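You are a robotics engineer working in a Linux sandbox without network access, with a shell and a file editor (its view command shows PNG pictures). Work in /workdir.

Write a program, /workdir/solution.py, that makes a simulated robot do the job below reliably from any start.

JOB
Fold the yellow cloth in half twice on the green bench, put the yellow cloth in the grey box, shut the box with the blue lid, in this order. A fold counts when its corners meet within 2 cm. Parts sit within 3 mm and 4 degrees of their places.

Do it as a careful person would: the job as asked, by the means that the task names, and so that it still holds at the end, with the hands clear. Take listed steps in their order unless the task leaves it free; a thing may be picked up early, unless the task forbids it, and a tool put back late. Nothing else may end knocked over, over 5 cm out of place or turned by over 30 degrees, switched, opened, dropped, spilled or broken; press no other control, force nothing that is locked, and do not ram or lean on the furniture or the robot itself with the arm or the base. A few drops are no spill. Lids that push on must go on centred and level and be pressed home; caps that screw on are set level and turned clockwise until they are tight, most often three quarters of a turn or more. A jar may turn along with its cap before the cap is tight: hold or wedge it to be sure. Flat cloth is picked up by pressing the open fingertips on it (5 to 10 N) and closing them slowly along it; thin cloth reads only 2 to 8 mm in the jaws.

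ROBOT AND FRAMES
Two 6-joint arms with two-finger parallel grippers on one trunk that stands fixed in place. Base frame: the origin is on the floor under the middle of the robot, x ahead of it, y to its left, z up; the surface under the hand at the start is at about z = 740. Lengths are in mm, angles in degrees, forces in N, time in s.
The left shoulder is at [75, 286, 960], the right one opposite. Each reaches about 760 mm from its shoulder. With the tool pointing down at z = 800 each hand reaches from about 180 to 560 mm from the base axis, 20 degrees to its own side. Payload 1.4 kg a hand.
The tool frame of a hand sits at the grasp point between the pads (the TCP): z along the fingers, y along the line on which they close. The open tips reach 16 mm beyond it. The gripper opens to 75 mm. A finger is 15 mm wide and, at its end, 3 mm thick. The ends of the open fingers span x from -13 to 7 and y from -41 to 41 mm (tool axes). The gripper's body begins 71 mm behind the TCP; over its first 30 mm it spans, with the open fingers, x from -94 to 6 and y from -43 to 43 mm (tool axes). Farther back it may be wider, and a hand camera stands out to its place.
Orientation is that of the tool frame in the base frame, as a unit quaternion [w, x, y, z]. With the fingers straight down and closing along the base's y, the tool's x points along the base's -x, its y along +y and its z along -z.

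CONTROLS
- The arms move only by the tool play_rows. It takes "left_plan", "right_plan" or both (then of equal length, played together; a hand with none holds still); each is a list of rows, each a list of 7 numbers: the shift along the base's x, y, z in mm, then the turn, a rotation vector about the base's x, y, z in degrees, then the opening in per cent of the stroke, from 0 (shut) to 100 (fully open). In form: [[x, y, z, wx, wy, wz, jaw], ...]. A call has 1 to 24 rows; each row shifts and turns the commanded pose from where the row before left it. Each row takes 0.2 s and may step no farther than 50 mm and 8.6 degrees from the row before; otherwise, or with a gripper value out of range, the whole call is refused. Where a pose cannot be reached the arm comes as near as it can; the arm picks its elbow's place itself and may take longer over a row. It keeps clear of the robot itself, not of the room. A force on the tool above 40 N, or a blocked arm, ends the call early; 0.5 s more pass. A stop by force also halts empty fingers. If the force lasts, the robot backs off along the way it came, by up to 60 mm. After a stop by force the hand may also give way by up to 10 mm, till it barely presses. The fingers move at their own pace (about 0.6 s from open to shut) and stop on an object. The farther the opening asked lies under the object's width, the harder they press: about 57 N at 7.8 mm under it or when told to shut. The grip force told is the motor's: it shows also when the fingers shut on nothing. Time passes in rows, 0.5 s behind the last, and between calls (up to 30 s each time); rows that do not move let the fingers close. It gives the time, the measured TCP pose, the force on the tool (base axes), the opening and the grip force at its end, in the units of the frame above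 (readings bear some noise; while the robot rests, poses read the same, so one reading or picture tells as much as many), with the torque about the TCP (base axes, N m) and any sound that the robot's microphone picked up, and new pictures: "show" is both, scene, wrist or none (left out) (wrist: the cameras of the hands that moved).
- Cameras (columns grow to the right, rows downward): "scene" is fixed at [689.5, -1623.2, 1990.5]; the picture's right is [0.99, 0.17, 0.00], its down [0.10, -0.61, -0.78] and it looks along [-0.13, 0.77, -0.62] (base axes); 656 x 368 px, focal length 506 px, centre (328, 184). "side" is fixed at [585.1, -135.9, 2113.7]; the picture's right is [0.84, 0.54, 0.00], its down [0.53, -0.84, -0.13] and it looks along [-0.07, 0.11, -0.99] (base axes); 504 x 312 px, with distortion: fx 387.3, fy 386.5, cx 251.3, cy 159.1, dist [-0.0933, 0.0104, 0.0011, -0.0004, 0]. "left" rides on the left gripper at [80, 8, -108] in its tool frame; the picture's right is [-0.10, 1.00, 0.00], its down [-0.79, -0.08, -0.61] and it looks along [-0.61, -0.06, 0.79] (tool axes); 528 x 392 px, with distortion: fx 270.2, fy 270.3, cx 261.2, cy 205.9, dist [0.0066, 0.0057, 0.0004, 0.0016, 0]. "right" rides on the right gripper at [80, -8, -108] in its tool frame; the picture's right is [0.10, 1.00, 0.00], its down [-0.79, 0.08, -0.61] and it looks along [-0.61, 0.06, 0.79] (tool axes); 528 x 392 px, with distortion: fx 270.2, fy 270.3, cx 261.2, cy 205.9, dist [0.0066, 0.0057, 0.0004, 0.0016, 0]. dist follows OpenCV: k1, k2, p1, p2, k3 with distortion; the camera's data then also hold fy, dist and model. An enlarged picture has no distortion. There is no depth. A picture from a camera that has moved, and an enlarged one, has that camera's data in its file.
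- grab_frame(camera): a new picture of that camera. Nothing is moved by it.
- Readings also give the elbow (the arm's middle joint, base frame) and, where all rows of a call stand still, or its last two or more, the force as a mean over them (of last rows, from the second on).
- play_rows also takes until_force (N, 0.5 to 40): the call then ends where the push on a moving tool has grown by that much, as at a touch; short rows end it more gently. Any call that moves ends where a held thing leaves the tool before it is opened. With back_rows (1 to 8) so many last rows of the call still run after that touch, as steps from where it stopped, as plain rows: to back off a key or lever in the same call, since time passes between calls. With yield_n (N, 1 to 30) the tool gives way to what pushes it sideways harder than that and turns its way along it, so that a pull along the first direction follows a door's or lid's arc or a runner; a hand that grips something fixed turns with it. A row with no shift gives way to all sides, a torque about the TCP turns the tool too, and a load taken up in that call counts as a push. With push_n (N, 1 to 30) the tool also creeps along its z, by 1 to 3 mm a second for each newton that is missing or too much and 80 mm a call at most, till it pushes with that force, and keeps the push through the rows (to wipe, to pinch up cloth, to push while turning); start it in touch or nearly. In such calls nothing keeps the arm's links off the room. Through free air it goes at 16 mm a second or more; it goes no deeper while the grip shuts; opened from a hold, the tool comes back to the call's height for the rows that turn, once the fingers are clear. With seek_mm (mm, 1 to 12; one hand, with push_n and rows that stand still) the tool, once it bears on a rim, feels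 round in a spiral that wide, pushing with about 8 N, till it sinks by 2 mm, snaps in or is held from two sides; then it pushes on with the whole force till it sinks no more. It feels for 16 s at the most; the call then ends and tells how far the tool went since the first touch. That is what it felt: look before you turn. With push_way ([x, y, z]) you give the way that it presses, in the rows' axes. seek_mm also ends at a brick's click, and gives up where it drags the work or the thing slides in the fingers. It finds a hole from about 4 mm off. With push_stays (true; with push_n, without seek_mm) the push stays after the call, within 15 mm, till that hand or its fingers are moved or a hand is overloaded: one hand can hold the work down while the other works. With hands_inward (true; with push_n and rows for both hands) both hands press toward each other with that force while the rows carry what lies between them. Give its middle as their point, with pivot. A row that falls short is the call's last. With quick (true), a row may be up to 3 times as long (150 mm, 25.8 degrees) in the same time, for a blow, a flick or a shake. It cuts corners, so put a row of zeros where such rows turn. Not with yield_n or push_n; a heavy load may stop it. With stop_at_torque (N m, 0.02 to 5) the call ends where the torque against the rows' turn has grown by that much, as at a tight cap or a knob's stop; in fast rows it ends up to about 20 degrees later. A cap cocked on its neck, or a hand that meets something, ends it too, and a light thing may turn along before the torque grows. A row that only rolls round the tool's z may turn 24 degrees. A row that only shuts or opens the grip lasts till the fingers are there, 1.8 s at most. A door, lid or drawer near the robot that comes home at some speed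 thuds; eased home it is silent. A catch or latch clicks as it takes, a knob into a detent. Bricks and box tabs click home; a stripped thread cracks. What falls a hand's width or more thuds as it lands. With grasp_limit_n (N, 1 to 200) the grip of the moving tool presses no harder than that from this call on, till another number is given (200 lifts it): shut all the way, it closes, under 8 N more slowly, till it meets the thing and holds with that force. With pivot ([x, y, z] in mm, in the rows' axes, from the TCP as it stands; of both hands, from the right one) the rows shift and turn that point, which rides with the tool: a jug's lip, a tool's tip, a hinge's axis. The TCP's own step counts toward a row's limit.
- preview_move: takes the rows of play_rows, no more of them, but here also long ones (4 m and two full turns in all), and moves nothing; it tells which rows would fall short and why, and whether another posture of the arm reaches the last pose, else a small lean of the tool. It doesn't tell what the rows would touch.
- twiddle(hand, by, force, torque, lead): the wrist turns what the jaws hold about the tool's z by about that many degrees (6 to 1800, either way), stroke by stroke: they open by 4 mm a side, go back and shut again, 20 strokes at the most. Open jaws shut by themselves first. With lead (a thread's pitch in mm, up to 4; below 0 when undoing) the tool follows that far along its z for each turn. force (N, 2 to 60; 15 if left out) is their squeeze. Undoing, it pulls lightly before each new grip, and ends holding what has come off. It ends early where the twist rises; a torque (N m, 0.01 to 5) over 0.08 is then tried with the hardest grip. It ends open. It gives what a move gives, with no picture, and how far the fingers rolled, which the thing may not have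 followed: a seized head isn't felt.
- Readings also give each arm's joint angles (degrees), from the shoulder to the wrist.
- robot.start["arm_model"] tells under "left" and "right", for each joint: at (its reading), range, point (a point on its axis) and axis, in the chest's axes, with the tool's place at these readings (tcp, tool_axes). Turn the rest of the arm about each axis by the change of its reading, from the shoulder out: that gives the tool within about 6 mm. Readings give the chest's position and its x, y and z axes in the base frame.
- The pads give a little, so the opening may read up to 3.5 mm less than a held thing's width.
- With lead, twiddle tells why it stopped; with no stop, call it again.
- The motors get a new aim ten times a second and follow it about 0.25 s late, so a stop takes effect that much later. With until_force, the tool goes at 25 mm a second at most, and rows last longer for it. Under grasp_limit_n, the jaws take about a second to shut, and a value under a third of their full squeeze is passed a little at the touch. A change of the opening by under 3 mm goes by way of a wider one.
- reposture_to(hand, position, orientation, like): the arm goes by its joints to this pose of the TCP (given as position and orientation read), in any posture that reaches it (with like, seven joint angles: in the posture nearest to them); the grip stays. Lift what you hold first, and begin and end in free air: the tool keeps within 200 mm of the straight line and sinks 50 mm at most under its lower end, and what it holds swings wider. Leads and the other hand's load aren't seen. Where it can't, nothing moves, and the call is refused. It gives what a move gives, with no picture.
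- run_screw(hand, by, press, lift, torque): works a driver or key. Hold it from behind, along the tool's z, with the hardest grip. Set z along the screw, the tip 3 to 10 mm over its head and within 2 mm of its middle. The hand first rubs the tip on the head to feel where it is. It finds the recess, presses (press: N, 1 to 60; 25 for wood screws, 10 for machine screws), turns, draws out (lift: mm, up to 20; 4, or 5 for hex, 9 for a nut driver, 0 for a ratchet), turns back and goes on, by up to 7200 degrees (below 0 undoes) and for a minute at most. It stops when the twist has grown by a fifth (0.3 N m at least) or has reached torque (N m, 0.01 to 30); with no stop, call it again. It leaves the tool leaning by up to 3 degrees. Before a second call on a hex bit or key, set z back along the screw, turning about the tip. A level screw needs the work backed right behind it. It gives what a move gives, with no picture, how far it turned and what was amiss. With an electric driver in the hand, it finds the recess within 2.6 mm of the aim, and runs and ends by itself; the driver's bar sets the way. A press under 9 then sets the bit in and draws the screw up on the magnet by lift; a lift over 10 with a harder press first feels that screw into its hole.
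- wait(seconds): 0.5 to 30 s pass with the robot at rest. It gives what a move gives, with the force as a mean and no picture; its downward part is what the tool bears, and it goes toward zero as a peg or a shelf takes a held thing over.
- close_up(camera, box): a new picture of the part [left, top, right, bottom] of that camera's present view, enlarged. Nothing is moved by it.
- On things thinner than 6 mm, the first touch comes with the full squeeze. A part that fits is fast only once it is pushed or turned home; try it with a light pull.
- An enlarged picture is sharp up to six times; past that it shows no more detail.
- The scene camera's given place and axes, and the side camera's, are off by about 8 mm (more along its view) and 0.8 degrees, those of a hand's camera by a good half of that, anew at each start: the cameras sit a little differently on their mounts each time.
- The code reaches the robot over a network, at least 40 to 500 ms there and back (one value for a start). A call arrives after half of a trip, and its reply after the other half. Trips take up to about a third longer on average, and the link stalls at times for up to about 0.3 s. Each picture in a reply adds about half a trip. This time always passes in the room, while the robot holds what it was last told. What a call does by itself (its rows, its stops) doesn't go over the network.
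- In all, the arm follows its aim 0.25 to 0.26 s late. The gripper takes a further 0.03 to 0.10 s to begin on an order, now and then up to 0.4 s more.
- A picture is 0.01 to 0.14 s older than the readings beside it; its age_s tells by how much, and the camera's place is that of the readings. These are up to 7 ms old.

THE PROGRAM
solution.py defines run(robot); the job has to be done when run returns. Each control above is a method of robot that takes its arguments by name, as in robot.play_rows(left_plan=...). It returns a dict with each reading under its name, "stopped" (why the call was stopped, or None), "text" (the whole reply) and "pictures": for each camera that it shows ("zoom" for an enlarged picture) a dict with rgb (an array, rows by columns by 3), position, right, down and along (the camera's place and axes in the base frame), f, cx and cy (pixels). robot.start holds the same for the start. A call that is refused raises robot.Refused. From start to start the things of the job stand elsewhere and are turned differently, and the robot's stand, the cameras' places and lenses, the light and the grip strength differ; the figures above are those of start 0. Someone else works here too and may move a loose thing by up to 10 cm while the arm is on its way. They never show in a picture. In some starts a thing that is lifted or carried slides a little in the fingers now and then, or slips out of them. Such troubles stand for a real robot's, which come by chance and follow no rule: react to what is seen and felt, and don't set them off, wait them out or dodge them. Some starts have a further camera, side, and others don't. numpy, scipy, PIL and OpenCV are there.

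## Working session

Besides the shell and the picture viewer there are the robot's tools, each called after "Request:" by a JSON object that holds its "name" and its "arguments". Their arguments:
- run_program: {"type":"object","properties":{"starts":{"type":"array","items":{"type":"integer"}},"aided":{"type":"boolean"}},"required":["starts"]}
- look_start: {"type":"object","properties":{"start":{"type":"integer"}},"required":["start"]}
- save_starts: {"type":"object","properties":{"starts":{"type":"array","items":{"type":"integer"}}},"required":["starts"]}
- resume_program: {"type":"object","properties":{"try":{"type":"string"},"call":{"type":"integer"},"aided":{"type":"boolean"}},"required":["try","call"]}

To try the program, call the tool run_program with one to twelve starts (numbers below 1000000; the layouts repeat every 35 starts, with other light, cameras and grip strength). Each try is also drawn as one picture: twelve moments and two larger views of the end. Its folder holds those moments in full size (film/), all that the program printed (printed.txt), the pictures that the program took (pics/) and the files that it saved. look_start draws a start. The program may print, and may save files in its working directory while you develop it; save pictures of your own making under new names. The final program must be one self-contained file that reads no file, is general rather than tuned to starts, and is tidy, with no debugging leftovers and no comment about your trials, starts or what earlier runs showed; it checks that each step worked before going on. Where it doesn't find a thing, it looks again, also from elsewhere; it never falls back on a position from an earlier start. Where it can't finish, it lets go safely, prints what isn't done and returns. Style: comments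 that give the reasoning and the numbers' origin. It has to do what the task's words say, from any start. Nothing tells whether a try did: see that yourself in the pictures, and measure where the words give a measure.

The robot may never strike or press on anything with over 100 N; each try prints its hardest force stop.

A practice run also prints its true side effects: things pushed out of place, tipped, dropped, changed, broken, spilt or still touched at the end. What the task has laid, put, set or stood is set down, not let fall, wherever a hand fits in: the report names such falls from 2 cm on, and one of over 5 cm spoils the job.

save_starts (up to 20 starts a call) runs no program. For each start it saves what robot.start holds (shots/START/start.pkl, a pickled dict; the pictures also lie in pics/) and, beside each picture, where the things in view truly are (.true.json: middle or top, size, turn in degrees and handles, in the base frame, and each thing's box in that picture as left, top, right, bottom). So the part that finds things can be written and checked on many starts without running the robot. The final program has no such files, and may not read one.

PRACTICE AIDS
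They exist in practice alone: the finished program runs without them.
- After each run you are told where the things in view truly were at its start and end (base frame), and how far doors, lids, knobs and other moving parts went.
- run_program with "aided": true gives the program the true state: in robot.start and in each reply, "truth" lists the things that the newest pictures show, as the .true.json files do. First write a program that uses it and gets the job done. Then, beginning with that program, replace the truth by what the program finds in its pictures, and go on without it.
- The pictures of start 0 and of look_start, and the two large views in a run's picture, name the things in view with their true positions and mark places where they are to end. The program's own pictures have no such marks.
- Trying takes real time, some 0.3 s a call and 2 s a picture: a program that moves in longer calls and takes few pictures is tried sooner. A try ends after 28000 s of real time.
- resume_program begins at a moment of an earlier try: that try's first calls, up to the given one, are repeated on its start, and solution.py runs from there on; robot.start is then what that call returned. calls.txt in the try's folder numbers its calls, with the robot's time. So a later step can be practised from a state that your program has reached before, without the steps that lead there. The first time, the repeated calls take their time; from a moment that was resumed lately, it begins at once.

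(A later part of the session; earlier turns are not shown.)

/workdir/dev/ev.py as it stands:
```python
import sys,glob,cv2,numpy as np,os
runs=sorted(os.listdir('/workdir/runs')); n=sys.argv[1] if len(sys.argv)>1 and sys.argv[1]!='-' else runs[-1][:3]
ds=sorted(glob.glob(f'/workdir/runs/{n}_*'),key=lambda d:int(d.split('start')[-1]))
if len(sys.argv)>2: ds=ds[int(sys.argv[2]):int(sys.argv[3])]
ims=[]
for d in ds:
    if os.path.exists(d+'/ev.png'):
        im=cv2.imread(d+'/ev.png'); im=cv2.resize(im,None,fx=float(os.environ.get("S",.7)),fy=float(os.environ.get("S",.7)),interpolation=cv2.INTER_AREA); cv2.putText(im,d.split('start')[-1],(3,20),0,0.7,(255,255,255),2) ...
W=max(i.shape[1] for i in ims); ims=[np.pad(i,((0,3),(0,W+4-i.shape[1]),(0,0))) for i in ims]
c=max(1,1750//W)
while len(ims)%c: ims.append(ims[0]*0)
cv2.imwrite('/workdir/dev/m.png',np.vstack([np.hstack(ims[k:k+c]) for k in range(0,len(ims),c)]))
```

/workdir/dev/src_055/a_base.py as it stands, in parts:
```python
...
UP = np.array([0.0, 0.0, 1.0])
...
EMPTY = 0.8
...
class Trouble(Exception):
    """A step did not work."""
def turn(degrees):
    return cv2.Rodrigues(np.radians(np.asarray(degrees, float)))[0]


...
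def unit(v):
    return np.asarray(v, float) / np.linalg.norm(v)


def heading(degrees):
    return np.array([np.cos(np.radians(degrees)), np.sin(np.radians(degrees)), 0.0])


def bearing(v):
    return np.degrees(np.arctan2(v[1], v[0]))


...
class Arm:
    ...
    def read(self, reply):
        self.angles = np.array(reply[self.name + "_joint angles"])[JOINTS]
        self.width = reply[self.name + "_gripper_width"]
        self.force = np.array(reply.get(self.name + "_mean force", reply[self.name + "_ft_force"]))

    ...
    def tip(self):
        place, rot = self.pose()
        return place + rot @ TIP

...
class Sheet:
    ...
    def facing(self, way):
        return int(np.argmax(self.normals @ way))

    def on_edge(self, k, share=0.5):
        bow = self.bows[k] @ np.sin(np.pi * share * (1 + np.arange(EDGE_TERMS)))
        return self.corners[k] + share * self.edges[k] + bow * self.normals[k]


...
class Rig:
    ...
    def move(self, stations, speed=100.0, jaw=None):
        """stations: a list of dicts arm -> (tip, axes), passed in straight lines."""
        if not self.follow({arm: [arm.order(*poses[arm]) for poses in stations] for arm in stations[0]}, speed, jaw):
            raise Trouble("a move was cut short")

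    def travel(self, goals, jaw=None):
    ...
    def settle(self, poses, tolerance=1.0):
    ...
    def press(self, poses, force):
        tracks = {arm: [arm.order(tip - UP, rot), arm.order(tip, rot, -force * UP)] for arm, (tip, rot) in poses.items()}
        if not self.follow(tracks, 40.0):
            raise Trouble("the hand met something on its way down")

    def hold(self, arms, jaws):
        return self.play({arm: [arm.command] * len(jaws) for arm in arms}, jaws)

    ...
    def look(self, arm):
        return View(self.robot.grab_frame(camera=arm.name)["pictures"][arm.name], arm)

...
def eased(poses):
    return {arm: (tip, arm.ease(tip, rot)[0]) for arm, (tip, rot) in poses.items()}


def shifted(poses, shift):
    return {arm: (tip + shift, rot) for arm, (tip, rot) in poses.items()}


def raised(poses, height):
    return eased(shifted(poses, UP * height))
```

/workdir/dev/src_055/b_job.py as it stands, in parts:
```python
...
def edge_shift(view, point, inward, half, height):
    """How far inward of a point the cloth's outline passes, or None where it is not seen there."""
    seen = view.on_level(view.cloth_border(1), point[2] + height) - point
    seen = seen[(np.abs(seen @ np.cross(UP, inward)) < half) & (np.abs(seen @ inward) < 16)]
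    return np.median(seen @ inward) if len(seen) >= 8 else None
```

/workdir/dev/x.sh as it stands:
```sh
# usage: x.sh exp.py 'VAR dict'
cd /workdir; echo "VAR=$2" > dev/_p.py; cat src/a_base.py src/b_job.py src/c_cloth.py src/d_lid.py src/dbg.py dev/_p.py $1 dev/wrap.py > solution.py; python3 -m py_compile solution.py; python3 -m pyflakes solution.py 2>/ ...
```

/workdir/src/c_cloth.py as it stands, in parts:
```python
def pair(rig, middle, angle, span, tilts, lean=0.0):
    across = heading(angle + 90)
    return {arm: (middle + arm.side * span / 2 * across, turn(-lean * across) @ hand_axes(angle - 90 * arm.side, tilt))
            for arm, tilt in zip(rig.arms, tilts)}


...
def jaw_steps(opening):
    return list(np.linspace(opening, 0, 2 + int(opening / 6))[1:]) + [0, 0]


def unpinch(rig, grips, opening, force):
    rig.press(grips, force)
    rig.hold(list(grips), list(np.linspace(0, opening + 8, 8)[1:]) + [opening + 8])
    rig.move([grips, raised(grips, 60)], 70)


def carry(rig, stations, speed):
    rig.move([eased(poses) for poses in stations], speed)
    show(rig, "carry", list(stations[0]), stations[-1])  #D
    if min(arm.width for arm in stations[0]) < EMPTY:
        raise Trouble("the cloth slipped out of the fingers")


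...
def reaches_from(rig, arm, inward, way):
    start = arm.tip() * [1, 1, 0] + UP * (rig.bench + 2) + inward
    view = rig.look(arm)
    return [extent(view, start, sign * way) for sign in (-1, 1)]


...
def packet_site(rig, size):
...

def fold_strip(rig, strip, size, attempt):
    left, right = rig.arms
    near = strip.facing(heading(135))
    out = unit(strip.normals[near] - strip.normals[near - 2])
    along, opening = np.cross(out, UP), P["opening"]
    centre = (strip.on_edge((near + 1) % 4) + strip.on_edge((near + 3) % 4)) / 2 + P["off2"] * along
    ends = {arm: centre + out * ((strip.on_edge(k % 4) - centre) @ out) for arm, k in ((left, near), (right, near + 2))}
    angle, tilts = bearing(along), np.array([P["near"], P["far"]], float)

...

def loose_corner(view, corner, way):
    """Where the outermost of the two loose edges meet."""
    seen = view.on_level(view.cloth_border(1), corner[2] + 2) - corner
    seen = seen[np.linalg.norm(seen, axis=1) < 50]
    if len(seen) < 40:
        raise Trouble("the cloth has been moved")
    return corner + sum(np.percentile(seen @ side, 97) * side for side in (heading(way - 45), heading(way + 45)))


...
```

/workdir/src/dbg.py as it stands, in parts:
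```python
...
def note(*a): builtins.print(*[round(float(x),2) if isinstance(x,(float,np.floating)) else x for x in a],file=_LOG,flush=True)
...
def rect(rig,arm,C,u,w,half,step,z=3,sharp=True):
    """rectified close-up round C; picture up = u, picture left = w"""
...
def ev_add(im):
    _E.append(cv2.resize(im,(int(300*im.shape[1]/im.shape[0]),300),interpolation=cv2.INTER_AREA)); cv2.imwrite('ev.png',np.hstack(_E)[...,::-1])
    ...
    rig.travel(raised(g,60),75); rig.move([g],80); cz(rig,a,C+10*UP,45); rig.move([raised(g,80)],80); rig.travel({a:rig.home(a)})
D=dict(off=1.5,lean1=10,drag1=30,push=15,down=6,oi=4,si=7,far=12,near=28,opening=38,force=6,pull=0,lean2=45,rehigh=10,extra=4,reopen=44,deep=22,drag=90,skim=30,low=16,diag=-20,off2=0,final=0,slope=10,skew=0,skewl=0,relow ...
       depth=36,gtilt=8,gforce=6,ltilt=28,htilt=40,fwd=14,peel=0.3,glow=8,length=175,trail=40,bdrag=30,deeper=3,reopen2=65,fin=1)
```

Request:
{"name": "run_program", "arguments": {"starts": [0,3,9,14,21,25,2,12,13,19,20,24], "aided": true}}

```text
start 0: the program ran to its end; ended at 177 s after 109 calls; force stops 0; side effects: none; picture: runs/057_start0/film.png
truly, at the start (base frame, mm): yellow cloth middle [379.0, -26.0, 741.0]; green bench top [549.0, 0.0, 740.0], turned -90.0 degrees; box top [400.0, -320.0, 744.0], turned -90.0 degrees; blue lid middle [392.0, 344.0, 758.0], turned -119.0 degrees; grey box middle [400.0, -320.0, 762.0], turned -90.0 degrees
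truly, at the end (base frame, mm): yellow cloth middle [421.0, 19.0, 742.0]; green bench top [549.0, 0.0, 740.0], turned -90.0 degrees; box top [400.0, -320.0, 744.0], turned -90.0 degrees; blue lid middle [392.0, 344.0, 758.0], turned -119.0 degrees; grey box middle [400.0, -320.0, 762.0], turned -90.0 degrees

start 3: the program ran to its end; ended at 183 s after 99 calls; force stops 0; side effects: none; picture: runs/057_start3/film.png
truly, at the start (base frame, mm): yellow cloth middle [392.0, 21.0, 741.0]; green bench top [549.0, 0.0, 740.0], turned -90.0 degrees; box top [400.0, -320.0, 744.0], turned -90.0 degrees; blue lid middle [432.0, 356.0, 758.0], turned 54.0 degrees; grey box middle [400.0, -320.0, 762.0], turned -90.0 degrees
truly, at the end (base frame, mm): yellow cloth middle [441.0, 21.0, 748.0]; green bench top [549.0, 0.0, 740.0], turned -90.0 degrees; box top [400.0, -320.0, 744.0], turned -90.0 degrees; blue lid middle [432.0, 356.0, 758.0], turned 54.0 degrees; grey box middle [400.0, -320.0, 762.0], turned -90.0 degrees

start 9: the program ran to its end; ended at 162 s after 96 calls; force stops 0; side effects: none; picture: runs/057_start9/film.png
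truly, at the start (base frame, mm): yellow cloth middle [396.0, -46.0, 741.0]; green bench top [549.0, 0.0, 740.0], turned -90.0 degrees; box top [400.0, -320.0, 744.0], turned -90.0 degrees; blue lid middle [459.0, 301.0, 758.0], turned -161.0 degrees; grey box middle [400.0, -320.0, 762.0], turned -90.0 degrees
truly, at the end (base frame, mm): yellow cloth middle [433.0, 9.0, 748.0]; green bench top [549.0, 0.0, 740.0], turned -90.0 degrees; box top [400.0, -320.0, 744.0], turned -90.0 degrees; blue lid middle [459.0, 301.0, 758.0], turned -161.0 degrees; grey box middle [400.0, -320.0, 762.0], turned -90.0 degrees

start 14: the program ran to its end; ended at 128 s after 78 calls; force stops 0; side effects: none; picture: runs/057_start14/film.png
truly, at the start (base frame, mm): yellow cloth middle [416.0, -40.0, 741.0]; green bench top [549.0, -50.0, 740.0], turned -90.0 degrees; box top [400.0, -370.0, 744.0], turned -90.0 degrees; blue lid middle [440.0, 389.0, 758.0], turned -97.0 degrees; grey box middle [400.0, -370.0, 762.0], turned -90.0 degrees
truly, at the end (base frame, mm): yellow cloth middle [439.0, 0.0, 746.0]; green bench top [549.0, -50.0, 740.0], turned -90.0 degrees; box top [400.0, -370.0, 744.0], turned -90.0 degrees; blue lid middle [440.0, 389.0, 758.0], turned -97.0 degrees; grey box middle [400.0, -370.0, 762.0], turned -90.0 degrees

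start 21: the program ran to its end; ended at 125 s after 79 calls; force stops 0; side effects: none; picture: runs/057_start21/film.png
truly, at the start (base frame, mm): yellow cloth middle [493.0, -42.0, 741.0]; green bench top [599.0, 0.0, 740.0], turned -90.0 degrees; box top [450.0, -320.0, 744.0], turned -90.0 degrees; blue lid middle [443.0, 329.0, 758.0], turned 66.0 degrees; grey box middle [450.0, -320.0, 762.0], turned -90.0 degrees
truly, at the end (base frame, mm): yellow cloth middle [440.0, -12.0, 745.0]; green bench top [599.0, 0.0, 740.0], turned -90.0 degrees; box top [450.0, -320.0, 744.0], turned -90.0 degrees; blue lid middle [443.0, 329.0, 758.0], turned 66.0 degrees; grey box middle [450.0, -320.0, 762.0], turned -90.0 degrees

start 25: the program ran to its end; ended at 170 s after 99 calls; force stops 0; side effects: none; picture: runs/057_start25/film.png
truly, at the start (base frame, mm): yellow cloth middle [417.0, -14.0, 741.0]; green bench top [599.0, 0.0, 740.0], turned -90.0 degrees; box top [450.0, -320.0, 744.0], turned -90.0 degrees; blue lid middle [407.0, 409.0, 758.0], turned 102.0 degrees; grey box middle [450.0, -320.0, 762.0], turned -90.0 degrees
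truly, at the end (base frame, mm): yellow cloth middle [417.0, -5.0, 747.0]; green bench top [599.0, 0.0, 740.0], turned -90.0 degrees; box top [450.0, -320.0, 744.0], turned -90.0 degrees; blue lid middle [407.0, 409.0, 758.0], turned 102.0 degrees; grey box middle [450.0, -320.0, 762.0], turned -90.0 degrees

start 2: the program ran to its end; ended at 154 s after 107 calls; force stops 0; side effects: none; picture: runs/057_start2/film.png
truly, at the start (base frame, mm): yellow cloth middle [447.0, -26.0, 741.0]; green bench top [549.0, -50.0, 740.0], turned -90.0 degrees; box top [400.0, -370.0, 744.0], turned -90.0 degrees; blue lid middle [412.0, 326.0, 758.0], turned -103.0 degrees; grey box middle [400.0, -370.0, 762.0], turned -90.0 degrees
truly, at the end (base frame, mm): yellow cloth middle [427.0, 32.0, 742.0]; green bench top [549.0, -50.0, 740.0], turned -90.0 degrees; box top [400.0, -370.0, 744.0], turned -90.0 degrees; blue lid middle [412.0, 326.0, 758.0], turned -103.0 degrees

start 12: the program ran to its end; ended at 166 s after 110 calls; force stops 0; side effects: none; picture: runs/057_start12/film.png
truly, at the start (base frame, mm): yellow cloth middle [458.0, -19.0, 741.0]; green bench top [599.0, 0.0, 740.0], turned -90.0 degrees; box top [450.0, -320.0, 744.0], turned -90.0 degrees; blue lid middle [472.0, 371.0, 758.0], turned 111.0 degrees; grey box middle [450.0, -320.0, 762.0], turned -90.0 degrees
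truly, at the end (base frame, mm): yellow cloth middle [413.0, 16.0, 742.0]; green bench top [599.0, 0.0, 740.0], turned -90.0 degrees; box top [450.0, -320.0, 744.0], turned -90.0 degrees; blue lid middle [472.0, 371.0, 758.0], turned 111.0 degrees; grey box middle [450.0, -320.0, 762.0], turned -90.0 degrees

start 13: the program ran to its end; ended at 163 s after 99 calls; force stops 0; side effects: none; picture: runs/057_start13/film.png
truly, at the start (base frame, mm): yellow cloth middle [426.0, -17.0, 741.0]; green bench top [599.0, 0.0, 740.0], turned -90.0 degrees; box top [450.0, -320.0, 744.0], turned -90.0 degrees; blue lid middle [504.0, 355.0, 758.0], turned 124.0 degrees; grey box middle [450.0, -320.0, 762.0], turned -90.0 degrees
truly, at the end (base frame, mm): yellow cloth middle [467.0, -3.0, 746.0]; green bench top [599.0, 0.0, 740.0], turned -90.0 degrees; box top [450.0, -320.0, 744.0], turned -90.0 degrees; blue lid middle [504.0, 355.0, 758.0], turned 124.0 degrees; grey box middle [450.0, -320.0, 762.0], turned -90.0 degrees

start 19: the program ran to its end; ended at 134 s after 84 calls; force stops 0; side effects: none; picture: runs/057_start19/film.png
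truly, at the start (base frame, mm): yellow cloth middle [464.0, -10.0, 741.0]; green bench top [649.0, -50.0, 740.0], turned -90.0 degrees; box top [500.0, -370.0, 744.0], turned -90.0 degrees; blue lid middle [498.0, 382.0, 758.0], turned -126.0 degrees; grey box middle [500.0, -370.0, 762.0], turned -90.0 degrees
truly, at the end (base frame, mm): yellow cloth middle [472.0, 0.0, 742.0]; green bench top [649.0, -50.0, 740.0], turned -90.0 degrees; box top [500.0, -370.0, 744.0], turned -90.0 degrees; blue lid middle [498.0, 382.0, 758.0], turned -126.0 degrees; grey box middle [500.0, -370.0, 762.0], turned -90.0 degrees

start 20: the program ran to its end; ended at 136 s after 77 calls; force stops 0; side effects: none; picture: runs/057_start20/film.png
truly, at the start (base frame, mm): yellow cloth middle [449.0, 33.0, 741.0]; green bench top [549.0, 0.0, 740.0], turned -90.0 degrees; box top [400.0, -320.0, 744.0], turned -90.0 degrees; blue lid middle [538.0, 372.0, 758.0], turned 163.0 degrees; grey box middle [400.0, -320.0, 762.0], turned -90.0 degrees
truly, at the end (base frame, mm): yellow cloth middle [432.0, 17.0, 747.0]; green bench top [549.0, 0.0, 740.0], turned -90.0 degrees; box top [400.0, -320.0, 744.0], turned -90.0 degrees; blue lid middle [538.0, 372.0, 758.0], turned 163.0 degrees; grey box middle [400.0, -320.0, 762.0], turned -90.0 degrees

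start 24: the program ran to its end; ended at 208 s after 113 calls; force stops 0; side effects: none; picture: runs/057_start24/film.png
truly, at the start (base frame, mm): yellow cloth middle [454.0, -19.0, 741.0]; green bench top [599.0, 0.0, 740.0], turned -90.0 degrees; box top [450.0, -320.0, 744.0], turned -90.0 degrees; blue lid middle [629.0, 313.0, 758.0], turned -155.0 degrees; grey box middle [450.0, -320.0, 762.0], turned -90.0 degrees
truly, at the end (base frame, mm): yellow cloth middle [434.0, 35.0, 742.0]; green bench top [599.0, 0.0, 740.0], turned -90.0 degrees; box top [450.0, -320.0, 744.0], turned -90.0 degrees; blue lid middle [629.0, 313.0, 758.0], turned -155.0 degrees; grey box middle [450.0, -320.0, 762.0], turned -90.0 degrees
```

```bash
cd /workdir && cat > dev/l.sh <<'E'
cd /workdir; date; n=$(ls runs | tail -1 | cut -c1-3)
for d in $(ls -dv runs/${n}_*); do echo "${d##*start}: $(grep -E "$1" $d/log.txt | grep -v 'moved. [123] ' | sed -E 's/\.0\b//g; s/array//g; s/stopped in row//; s/the commanded pose is now the measured one//' | cut -c1-${W:-150} | tr '\n' '|')"; done
E
bash dev/l.sh 'TROUBLE|extents|regrip|moved.*box'; S=.62 python3 dev/ev.py
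```

```text
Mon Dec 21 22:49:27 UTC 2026
0: extents [[140, None], [154, 144]] 0 0|TROUBLE the fingers did not get both layers|extents [[135, 145], [158, 143]] 0.1 0|TROUBLE the fingers did not get both layers|extents [[136, 137], [153, None]] 1.6 0|TROUBLE the fingers did not get both layers|
2: extents [[137, 136], [150, None]] 4.7 0|TROUBLE the fingers did not get both layers|extents [[137, 137], [144, 144]] 5.6 0|TROUBLE the fingers did not get both layers|extents [[135, 136], [143, 142]] 2.8 0.1|TROUBLE the fingers did not get both layers|
3: extents [[138, 136], [151, 141]] 2.4 0.1|TROUBLE the fingers did not get both layers|extents [[136, 132], [144, 120]] 3 1.8|regrip [[126, 121], [149, 122]] 5.6 1.8|
9: extents [[137, 135], [157, None]] 2.2 0.1|TROUBLE the fingers did not get both layers|extents [[136, 128], [147, None]] 2.9 2|regrip [[125, 121], [149, 117]] 4.6 2|
12: extents [[137, 132], [150, 149]] 3.5 0|TROUBLE the fingers did not get both layers|extents [[137, 131], [158, 142]] 2.8 0.2|TROUBLE the fingers did not get both layers|extents [[138, 130], [156, 124]] 5.3 0|TROUBLE the fingers did not get both layers|
13: extents [[138, 133], [144, None]] 2.3 0.1|TROUBLE the fingers did not get both layers|extents [[137, 132], [133, 135]] 2.3 2|regrip [[124, 123], [130, 144]] 4 2|
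14: extents [[138, 131], [151, 124]] 2.8 6.4|regrip [[136, 123], [148, 141]] 3.2 1.6|
19: extents [[139, 131], [149, None]] 1.9 0|TROUBLE the fingers did not get both layers|TROUBLE the right hand cannot reach [525. -34. 750.]|TROUBLE the right hand cannot reach [525. -34. 750.]|
20: extents [[138, 132], [148, 135]] 3.1 1.6|regrip [[125, 120], [147, 120]] 4.8 1.6|
21: extents [[136, 134], [147, 102]] 3 1.7|regrip [[125, 118], [144, 133]] 4.8 1.6|
24: extents [[139, 136], [141, None]] 6 0|TROUBLE the fingers did not get both layers|extents [[138, 133], [150, None]] 2.2 0.1|TROUBLE the fingers did not get both layers|extents [[136, 135], [146, None]] 1.8 0.2|TROUBLE the fingers did not get both layers|
25: extents [[142, 138], [152, None]] 1.8 0|TROUBLE the fingers did not get both layers|extents [[133, 130], [146, 137]] 2.6 1.8|regrip [[121, 114], [None, 131]] 4.7 1.7|
```

View /workdir/dev/m.png

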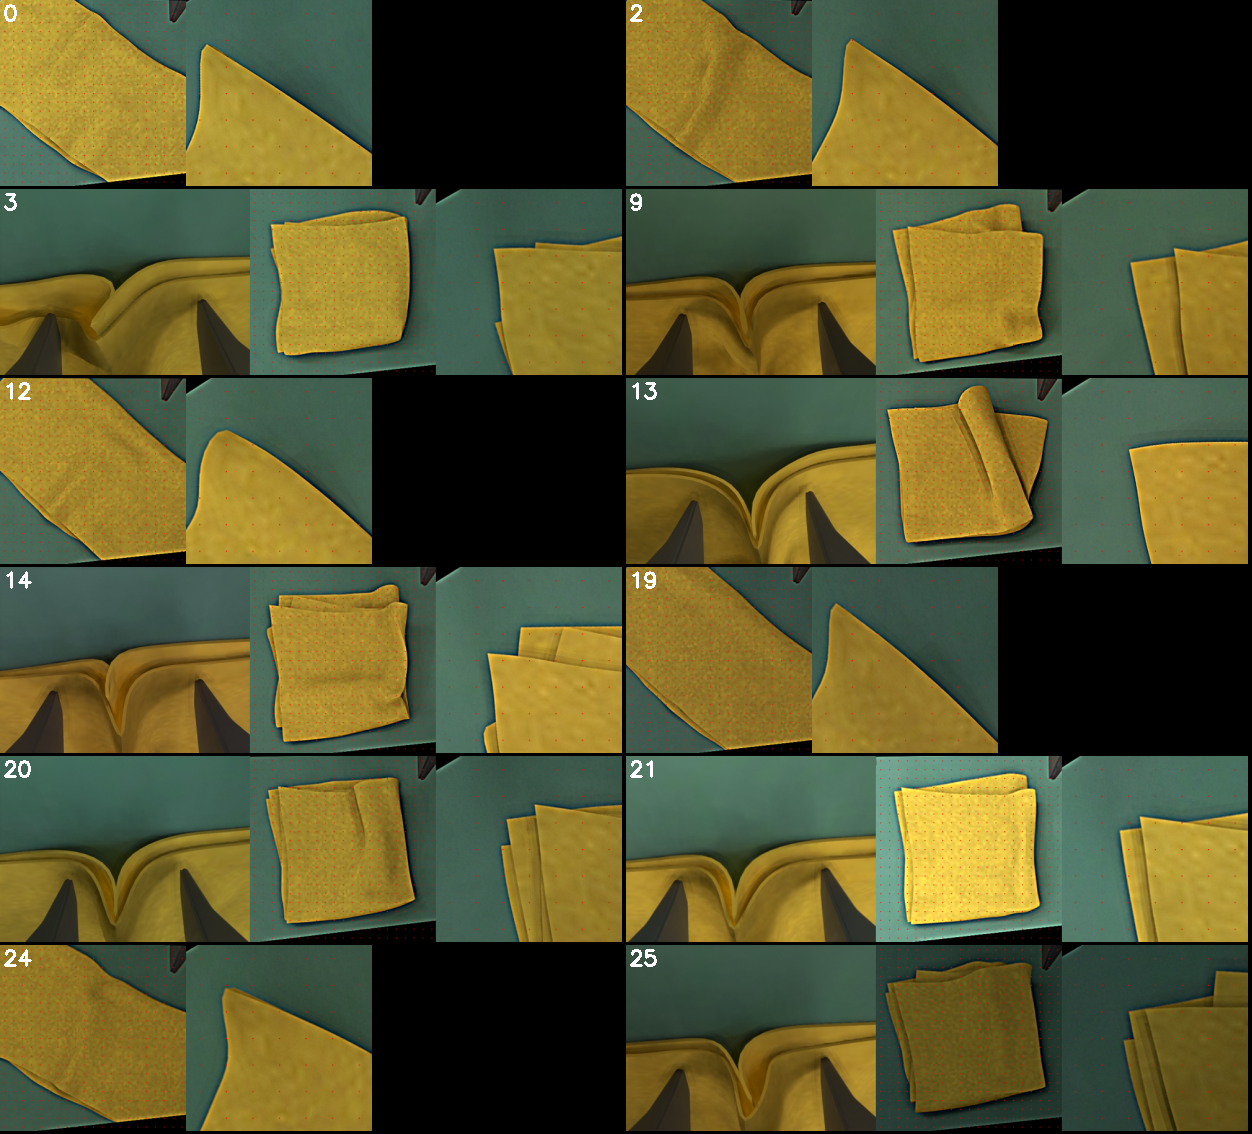

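```bash
cd /workdir && python3 - <<'E'
s=open('src/c_cloth.py').read()
i=s.index('def fold_strip'); j=s.index('def loose_corner')
s=s[:i]+'''def pinch_strip(rig, strip, attempt):
    left, right = rig.arms
    near = strip.facing(heading(135))
    out = unit(strip.normals[near] - strip.normals[near - 2])
    along, opening = np.cross(out, UP), P["opening"]
    centre = (strip.on_edge((near + 1) % 4) + strip.on_edge((near + 3) % 4)) / 2 + P["off2"] * along
    ends = {arm: centre + out * ((strip.on_edge(k % 4) - centre) @ out) for arm, k in ((left, near), (right, near + 2))}
    angle, tilts = bearing(along), np.array([P["near"], P["far"]], float)

    def at(open_inset, spine_inset, high=1.0, tilts=tilts):
        a, b = ends[left] - open_inset * out, ends[right] + spine_inset * out
        return pair(rig, (a + b) / 2 + high * UP, angle, (a - b) @ out, tilts)

    rig.travel(raised(at(-10, -10), 70), opening)
    rig.move([eased(at(-6, -4, 26))], 80)
    rig.settle(eased(at(-6, -4, 26)), 2)
    for arm in rig.arms:
        shift = edge_shift(rig.look(arm), ends[arm], -arm.side * out, opening / 2 + 8, 1)
        note("edge again", arm.name, shift)  #D
        if shift is None:
            raise Trouble("the cloth has been moved")
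        ends[arm] = ends[arm] - arm.side * shift * out
    inset = P["oi"] - 1.5 * attempt
    grips = at(inset, P["si"])
    rig.move([shifted(grips, 9 * UP)], 80)
    rig.settle({left: shifted(grips, 9 * UP)[left]}, 0.7)
    rig.press(grips, P["force"])
    rig.hold(rig.arms, jaw_steps(opening))
    note("extents", [reaches_from(rig, arm, -arm.side * 30 * out, along) for arm in rig.arms], left.width, right.width)  #D
    if left.width < 1.9 or right.width < EMPTY:
        unpinch(rig, grips, opening, P["force"])
        raise Trouble("the fingers did not get both layers")
    for arm in rig.arms:
        arm.trim = np.zeros(6)
    high, tilts = P["rehigh"], np.array([32.0, 20.0])
    ridge, again = at(inset, P["si"], high, tilts), at(P["deep"], P["si"], high, tilts)
    rig.move([grips, eased(shifted(ridge, P["extra"] * UP)), eased(ridge)], 60)
    for low, reopen in P["regrips"]:
        rig.hold([left], [10, 25, reopen, reopen])
        low = shifted(again, (low - high) * UP)
        rig.move([{left: poses[left]} for poses in (shifted(ridge, 4 * UP), shifted(again, 4 * UP), low)], 50)
        rig.settle({left: low[left]}, 1.5)
        rig.hold([left], jaw_steps(reopen))
        reaches, ridge = reaches_from(rig, left, -30 * out, along), again
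        note("regrip", reaches, left.width, right.width)  #D
        left.trim = np.zeros(6)
        if None not in reaches and abs(reaches[0] - reaches[1]) < 8 and left.width > 2.8:
            break
    return (again[left][0] + again[right][0]) / 2, angle, np.linalg.norm(again[left][0] - again[right][0]) + P["pull"], tilts


def strip_path(rig, site, size, span):
    drop, drag, final = (size - P["opening"]) / 2, P["drag"], P["final"]
    end, path = site - heading(final) * (drop - size / 4), []
    for back, high, aside, lean, slope in (
            (drop + drag + 10, drop + 12, 1, 0.5, 0), (drop + drag - P["skim"], drop - 14, 1, 0.6, 1), (drag - 5, 34, 0, 1, 1),
            (max(drag - 30, 0), 22, 0, 1, 0.5), (0, P["low"], 0, 1, 0)):
        poses = pair(rig, end + turn(UP * final) @ [back, aside * P["diag"], high], final + aside * P["askew"], span + aside * P["slack"], (24, 24), lean * P["lean2"])
        path.append({arm: (tip - UP * arm.side * P["slope"] * slope / 2, turn(UP * aside * P["twist"] * (arm.side < 0)) @ rot) for arm, (tip, rot) in poses.items()})
    return path


def fold_strip(rig, strip, size, attempt):
    site, final, last = packet_site(rig, size), P["final"], np.full(2, 24.0)
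    middle, angle, span, tilts = pinch_strip(rig, strip, attempt)
    path = strip_path(rig, site, size, span)
    over = np.mean([tip for tip, _ in path[0].values()], axis=0)
    top = over[2] - middle[2]
    carry(rig, [pair(rig, middle + high * UP, angle, span, tilts + min(1, high / 60) * (last - tilts)) for high in (15, 60, 100, top)], 70)
    start = middle + top * UP
    carry(rig, [pair(rig, start + t * (over - start) + 25 * math.sin(math.pi * t) ** 0.5 * UP, angle + t * (final - angle), span, last, t * P["lean2"] / 2)
                for t in (0.15, 0.5, 0.85, 1.0)], 90)
    rig.places["cloth"] = site
    carry(rig, path[1:], 50)
    path = relays(rig, site, size, span, path)  #D
    rig.hold(rig.arms, [5, 10, 16, 16])
    back = {arm: (tip - 35 * rot[:, 2], rot) for arm, (tip, rot) in eased(path[-1]).items()}
    apart = {arm: (tip + 40 * rot[:, 0] * [1, 1, 0], rot) for arm, (tip, rot) in back.items()}
    rig.move([eased(back), raised(apart, 80)], 70)


'''+s[j:]
open('src/c_cloth.py','w').write(s)
s=open('src/dbg.py').read()
s=s.replace("skew=0,skewl=0,relow=10,","askew=0,twist=0,slack=0,regrips=((6,54),(4,44),(4,54)),")
s=s.replace("D=dict(",'''def relays(rig,site,size,span,path):
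    if not P.get('relays'): return path
    def pic():
        a=rig.left; X=heading(0); Y=heading(90); C=a.tip()*[1,1,0]+UP*rig.bench+127*X+12*Y
        ev_add(rect(rig,a,C,X,Y,35,.25))
    pic(); base=dict(P)
    for v in P['relays']:
        P.update(base); P.update(v); path=strip_path(rig,site,size,span)
        carry(rig,[pair(rig,site+[x,0,z],0,span,(24,24),22) for x,z in((-20,70),(30,130),(70,170))]+[path[0]],90)
        carry(rig,path[1:],P.get('speed',50)); pic()
    return path
D=dict(''')
open('src/dbg.py','w').write(s)
E
bash dev/x.sh dev/f1.py '{"all":dict(only2=1,relays=[dict(diag=-70),dict(diag=50),dict(slope=35),dict(slope=-25),dict(twist=-25),dict(twist=25),dict(drag=20),{}])}'
```

```text
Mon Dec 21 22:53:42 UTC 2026
```

Request:
{"name": "run_program", "arguments": {"starts": [0,2,9,12,13,19,20,24], "aided": true}}

```text
start 0: the program ran to its end; ended at 234 s after 109 calls; force stops 0; side effects: none; picture: runs/058_start0/film.png
truly, at the start (base frame, mm): yellow cloth middle [379.0, -26.0, 741.0]; green bench top [549.0, 0.0, 740.0], turned -90.0 degrees; box top [400.0, -320.0, 744.0], turned -90.0 degrees; blue lid middle [392.0, 344.0, 758.0], turned -119.0 degrees; grey box middle [400.0, -320.0, 762.0], turned -90.0 degrees
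truly, at the end (base frame, mm): yellow cloth middle [437.0, 21.0, 746.0]; green bench top [549.0, 0.0, 740.0], turned -90.0 degrees; box top [400.0, -320.0, 744.0], turned -90.0 degrees; blue lid middle [392.0, 344.0, 758.0], turned -119.0 degrees; grey box middle [400.0, -320.0, 762.0], turned -90.0 degrees

start 2: the program ran to its end; ended at 213 s after 108 calls; force stops 0; side effects: none; picture: runs/058_start2/film.png
truly, at the start (base frame, mm): yellow cloth middle [447.0, -26.0, 741.0]; green bench top [549.0, -50.0, 740.0], turned -90.0 degrees; box top [400.0, -370.0, 744.0], turned -90.0 degrees; blue lid middle [412.0, 326.0, 758.0], turned -103.0 degrees; grey box middle [400.0, -370.0, 762.0], turned -90.0 degrees
truly, at the end (base frame, mm): yellow cloth middle [445.0, -25.0, 745.0]; green bench top [549.0, -50.0, 740.0], turned -90.0 degrees; box top [400.0, -370.0, 744.0], turned -90.0 degrees; blue lid middle [412.0, 326.0, 758.0], turned -103.0 degrees; grey box middle [400.0, -370.0, 762.0], turned -90.0 degrees

start 9: the program ran to its end; ended at 217 s after 108 calls; force stops 0; side effects: none; picture: runs/058_start9/film.png
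truly, at the start (base frame, mm): yellow cloth middle [396.0, -46.0, 741.0]; green bench top [549.0, 0.0, 740.0], turned -90.0 degrees; box top [400.0, -320.0, 744.0], turned -90.0 degrees; blue lid middle [459.0, 301.0, 758.0], turned -161.0 degrees; grey box middle [400.0, -320.0, 762.0], turned -90.0 degrees
truly, at the end (base frame, mm): yellow cloth middle [438.0, 14.0, 745.0]; green bench top [549.0, 0.0, 740.0], turned -90.0 degrees; box top [400.0, -320.0, 744.0], turned -90.0 degrees; blue lid middle [459.0, 301.0, 758.0], turned -161.0 degrees; grey box middle [400.0, -320.0, 762.0], turned -90.0 degrees

start 12: the program ran to its end; ended at 217 s after 108 calls; force stops 0; side effects: none; picture: runs/058_start12/film.png
truly, at the start (base frame, mm): yellow cloth middle [458.0, -19.0, 741.0]; green bench top [599.0, 0.0, 740.0], turned -90.0 degrees; box top [450.0, -320.0, 744.0], turned -90.0 degrees; blue lid middle [472.0, 371.0, 758.0], turned 111.0 degrees; grey box middle [450.0, -320.0, 762.0], turned -90.0 degrees
truly, at the end (base frame, mm): yellow cloth middle [450.0, 21.0, 745.0]; green bench top [599.0, 0.0, 740.0], turned -90.0 degrees; box top [450.0, -320.0, 744.0], turned -90.0 degrees; blue lid middle [472.0, 371.0, 758.0], turned 111.0 degrees; grey box middle [450.0, -320.0, 762.0], turned -90.0 degrees

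start 13: the program ran to its end; ended at 230 s after 108 calls; force stops 0; side effects: none; picture: runs/058_start13/film.png
truly, at the start (base frame, mm): yellow cloth middle [426.0, -17.0, 741.0]; green bench top [599.0, 0.0, 740.0], turned -90.0 degrees; box top [450.0, -320.0, 744.0], turned -90.0 degrees; blue lid middle [504.0, 355.0, 758.0], turned 124.0 degrees; grey box middle [450.0, -320.0, 762.0], turned -90.0 degrees
truly, at the end (base frame, mm): yellow cloth middle [419.0, -2.0, 745.0]; green bench top [599.0, 0.0, 740.0], turned -90.0 degrees; box top [450.0, -320.0, 744.0], turned -90.0 degrees; blue lid middle [504.0, 355.0, 758.0], turned 124.0 degrees; grey box middle [450.0, -320.0, 762.0], turned -90.0 degrees

start 19: the program ran to its end; ended at 251 s after 117 calls; force stops 0; side effects: none; picture: runs/058_start19/film.png
truly, at the start (base frame, mm): yellow cloth middle [464.0, -10.0, 741.0]; green bench top [649.0, -50.0, 740.0], turned -90.0 degrees; box top [500.0, -370.0, 744.0], turned -90.0 degrees; blue lid middle [498.0, 382.0, 758.0], turned -126.0 degrees; grey box middle [500.0, -370.0, 762.0], turned -90.0 degrees
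truly, at the end (base frame, mm): yellow cloth middle [457.0, -20.0, 745.0]; green bench top [649.0, -50.0, 740.0], turned -90.0 degrees; box top [500.0, -370.0, 744.0], turned -90.0 degrees; blue lid middle [498.0, 382.0, 758.0], turned -126.0 degrees; grey box middle [500.0, -370.0, 762.0], turned -90.0 degrees

start 20: the program ran to its end; ended at 270 s after 115 calls; force stops 0; side effects: none; picture: runs/058_start20/film.png
truly, at the start (base frame, mm): yellow cloth middle [449.0, 33.0, 741.0]; green bench top [549.0, 0.0, 740.0], turned -90.0 degrees; box top [400.0, -320.0, 744.0], turned -90.0 degrees; blue lid middle [538.0, 372.0, 758.0], turned 163.0 degrees; grey box middle [400.0, -320.0, 762.0], turned -90.0 degrees
truly, at the end (base frame, mm): yellow cloth middle [429.0, -1.0, 747.0]; green bench top [549.0, 0.0, 740.0], turned -90.0 degrees; box top [400.0, -320.0, 744.0], turned -90.0 degrees; blue lid middle [538.0, 372.0, 758.0], turned 163.0 degrees; grey box middle [400.0, -320.0, 762.0], turned -90.0 degrees

start 24: the program ran to its end; ended at 302 s after 120 calls; force stops 0; side effects: none; picture: runs/058_start24/film.png
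truly, at the start (base frame, mm): yellow cloth middle [454.0, -19.0, 741.0]; green bench top [599.0, 0.0, 740.0], turned -90.0 degrees; box top [450.0, -320.0, 744.0], turned -90.0 degrees; blue lid middle [629.0, 313.0, 758.0], turned -155.0 degrees; grey box middle [450.0, -320.0, 762.0], turned -90.0 degrees
truly, at the end (base frame, mm): yellow cloth middle [450.0, 15.0, 746.0]; green bench top [599.0, 0.0, 740.0], turned -90.0 degrees; box top [450.0, -320.0, 744.0], turned -90.0 degrees; blue lid middle [629.0, 313.0, 758.0], turned -155.0 degrees; grey box middle [450.0, -320.0, 762.0], turned -90.0 degrees
```

```bash
cd /workdir && bash dev/l.sh 'TROUBLE|extents|regrip|moved.*box'; S=.56 python3 dev/ev.py
```

```text
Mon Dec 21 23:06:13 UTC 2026
0: extents [[131, 130], [135, None]] 2.1 5.2|regrip [121, 118] 3.9 1.9|
2: extents [[135, 130], [133, None]] 4.5 3|regrip [123, 122] 4.8 1.5|
9: extents [[135, 134], [132, None]] 3 1.8|regrip [123, 123] 4.3 1.8|
12: extents [[136, 131], [131, 135]] 2.9 2.2|regrip [124, 123] 4.2 2.2|
13: extents [[136, 132], [131, 143]] 2.6 2.6|regrip [125, 123] 4.2 1.9|
19: extents [[133, 131], [134, None]] 2.8 1.9|regrip [134, 125] 3.3 1.9|regrip [134, 124] 3.1 1.9|regrip [134, 124] 3.3 1.9|
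20: extents [[133, 131], [133, None]] 2.5 2.6|regrip [133, 122] 4 2|regrip [128, 121] 3.7 2|
24: extents [[135, 133], [133, None]] 2.4 6|regrip [136, 125] 3.2 1.9|regrip [136, 127] 4.4 1.9|regrip [134, 129] 3.2 1.9|
```

View /workdir/dev/m.png

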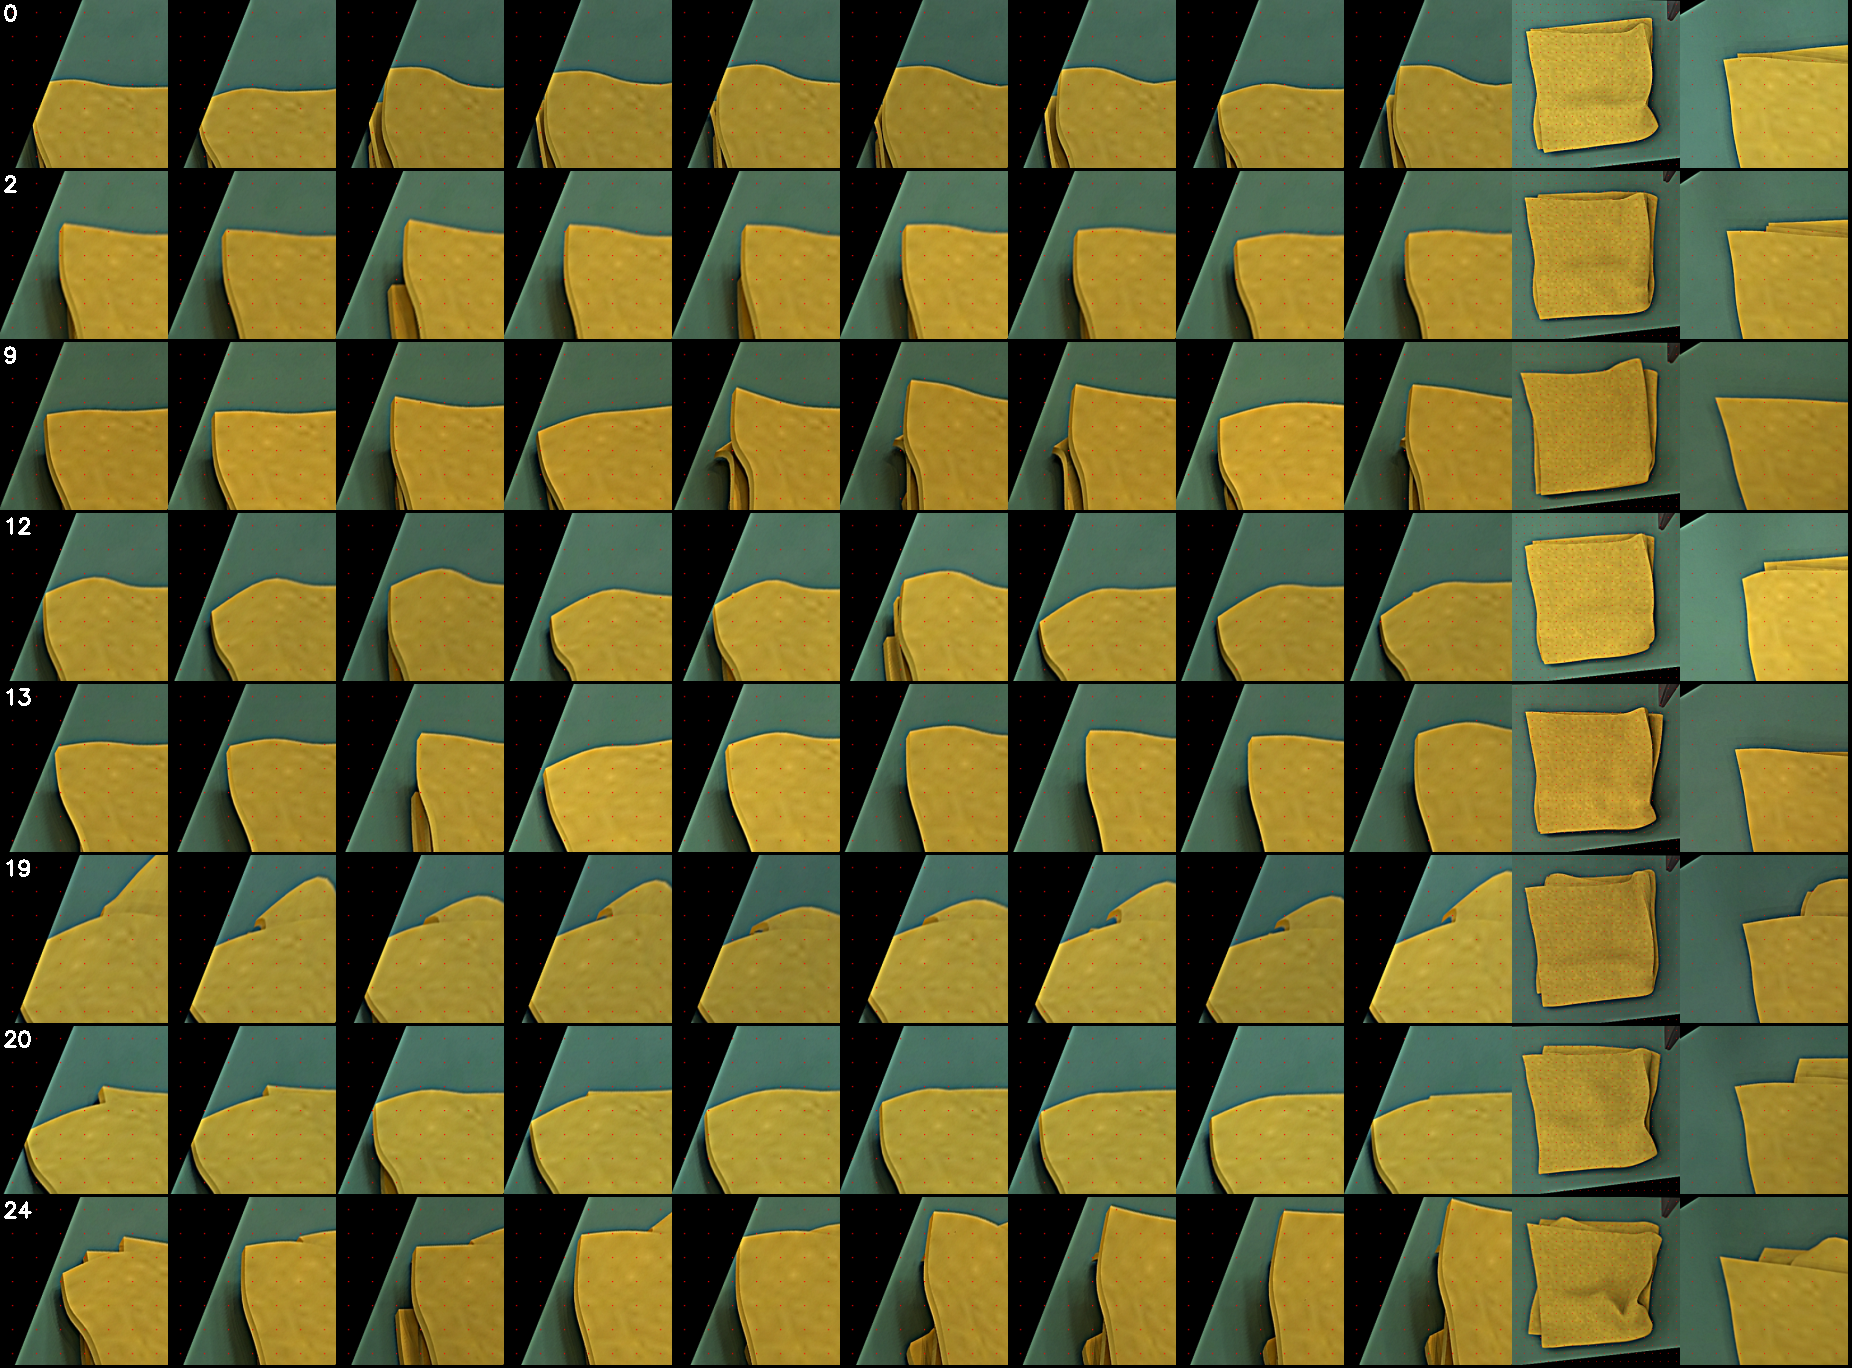

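```bash
cd /workdir && python3 - <<'E'
s=open('src/c_cloth.py').read()
s=s.replace('''        rig.settle({left: low[left]}, 1.5)
        rig.hold([left], jaw_steps(reopen))
''','''        rig.settle({left: low[left]}, 1.5)
        if P["repress"]:
            rig.press({left: at(P["deep"], P["si"], 1, tilts)[left]}, P["repress"])
        rig.hold([left], jaw_steps(reopen))
''')
open('src/c_cloth.py','w').write(s)
s=open('src/dbg.py').read()
s=s.replace("askew=0,","askew=0,repress=0,")
open('src/dbg.py','w').write(s)
E
A='regrips=((9,42),),repress=5,slope=16'; B='regrips=((6,54),)'
bash dev/x.sh dev/f1.py "{'all':dict(only2=1),0:dict($A,diag=15),2:dict($A,diag=15),19:dict($A,diag=35),20:dict($A,diag=35),24:dict($A,diag=60),14:dict($A,diag=60),9:dict($B,diag=15),12:dict($B,diag=15),13:dict($B,diag=35),3:dict($B,diag=35),21:dict($B,diag=60),25:dict($B,diag=60)}"
```

```text
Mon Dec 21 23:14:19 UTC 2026
```

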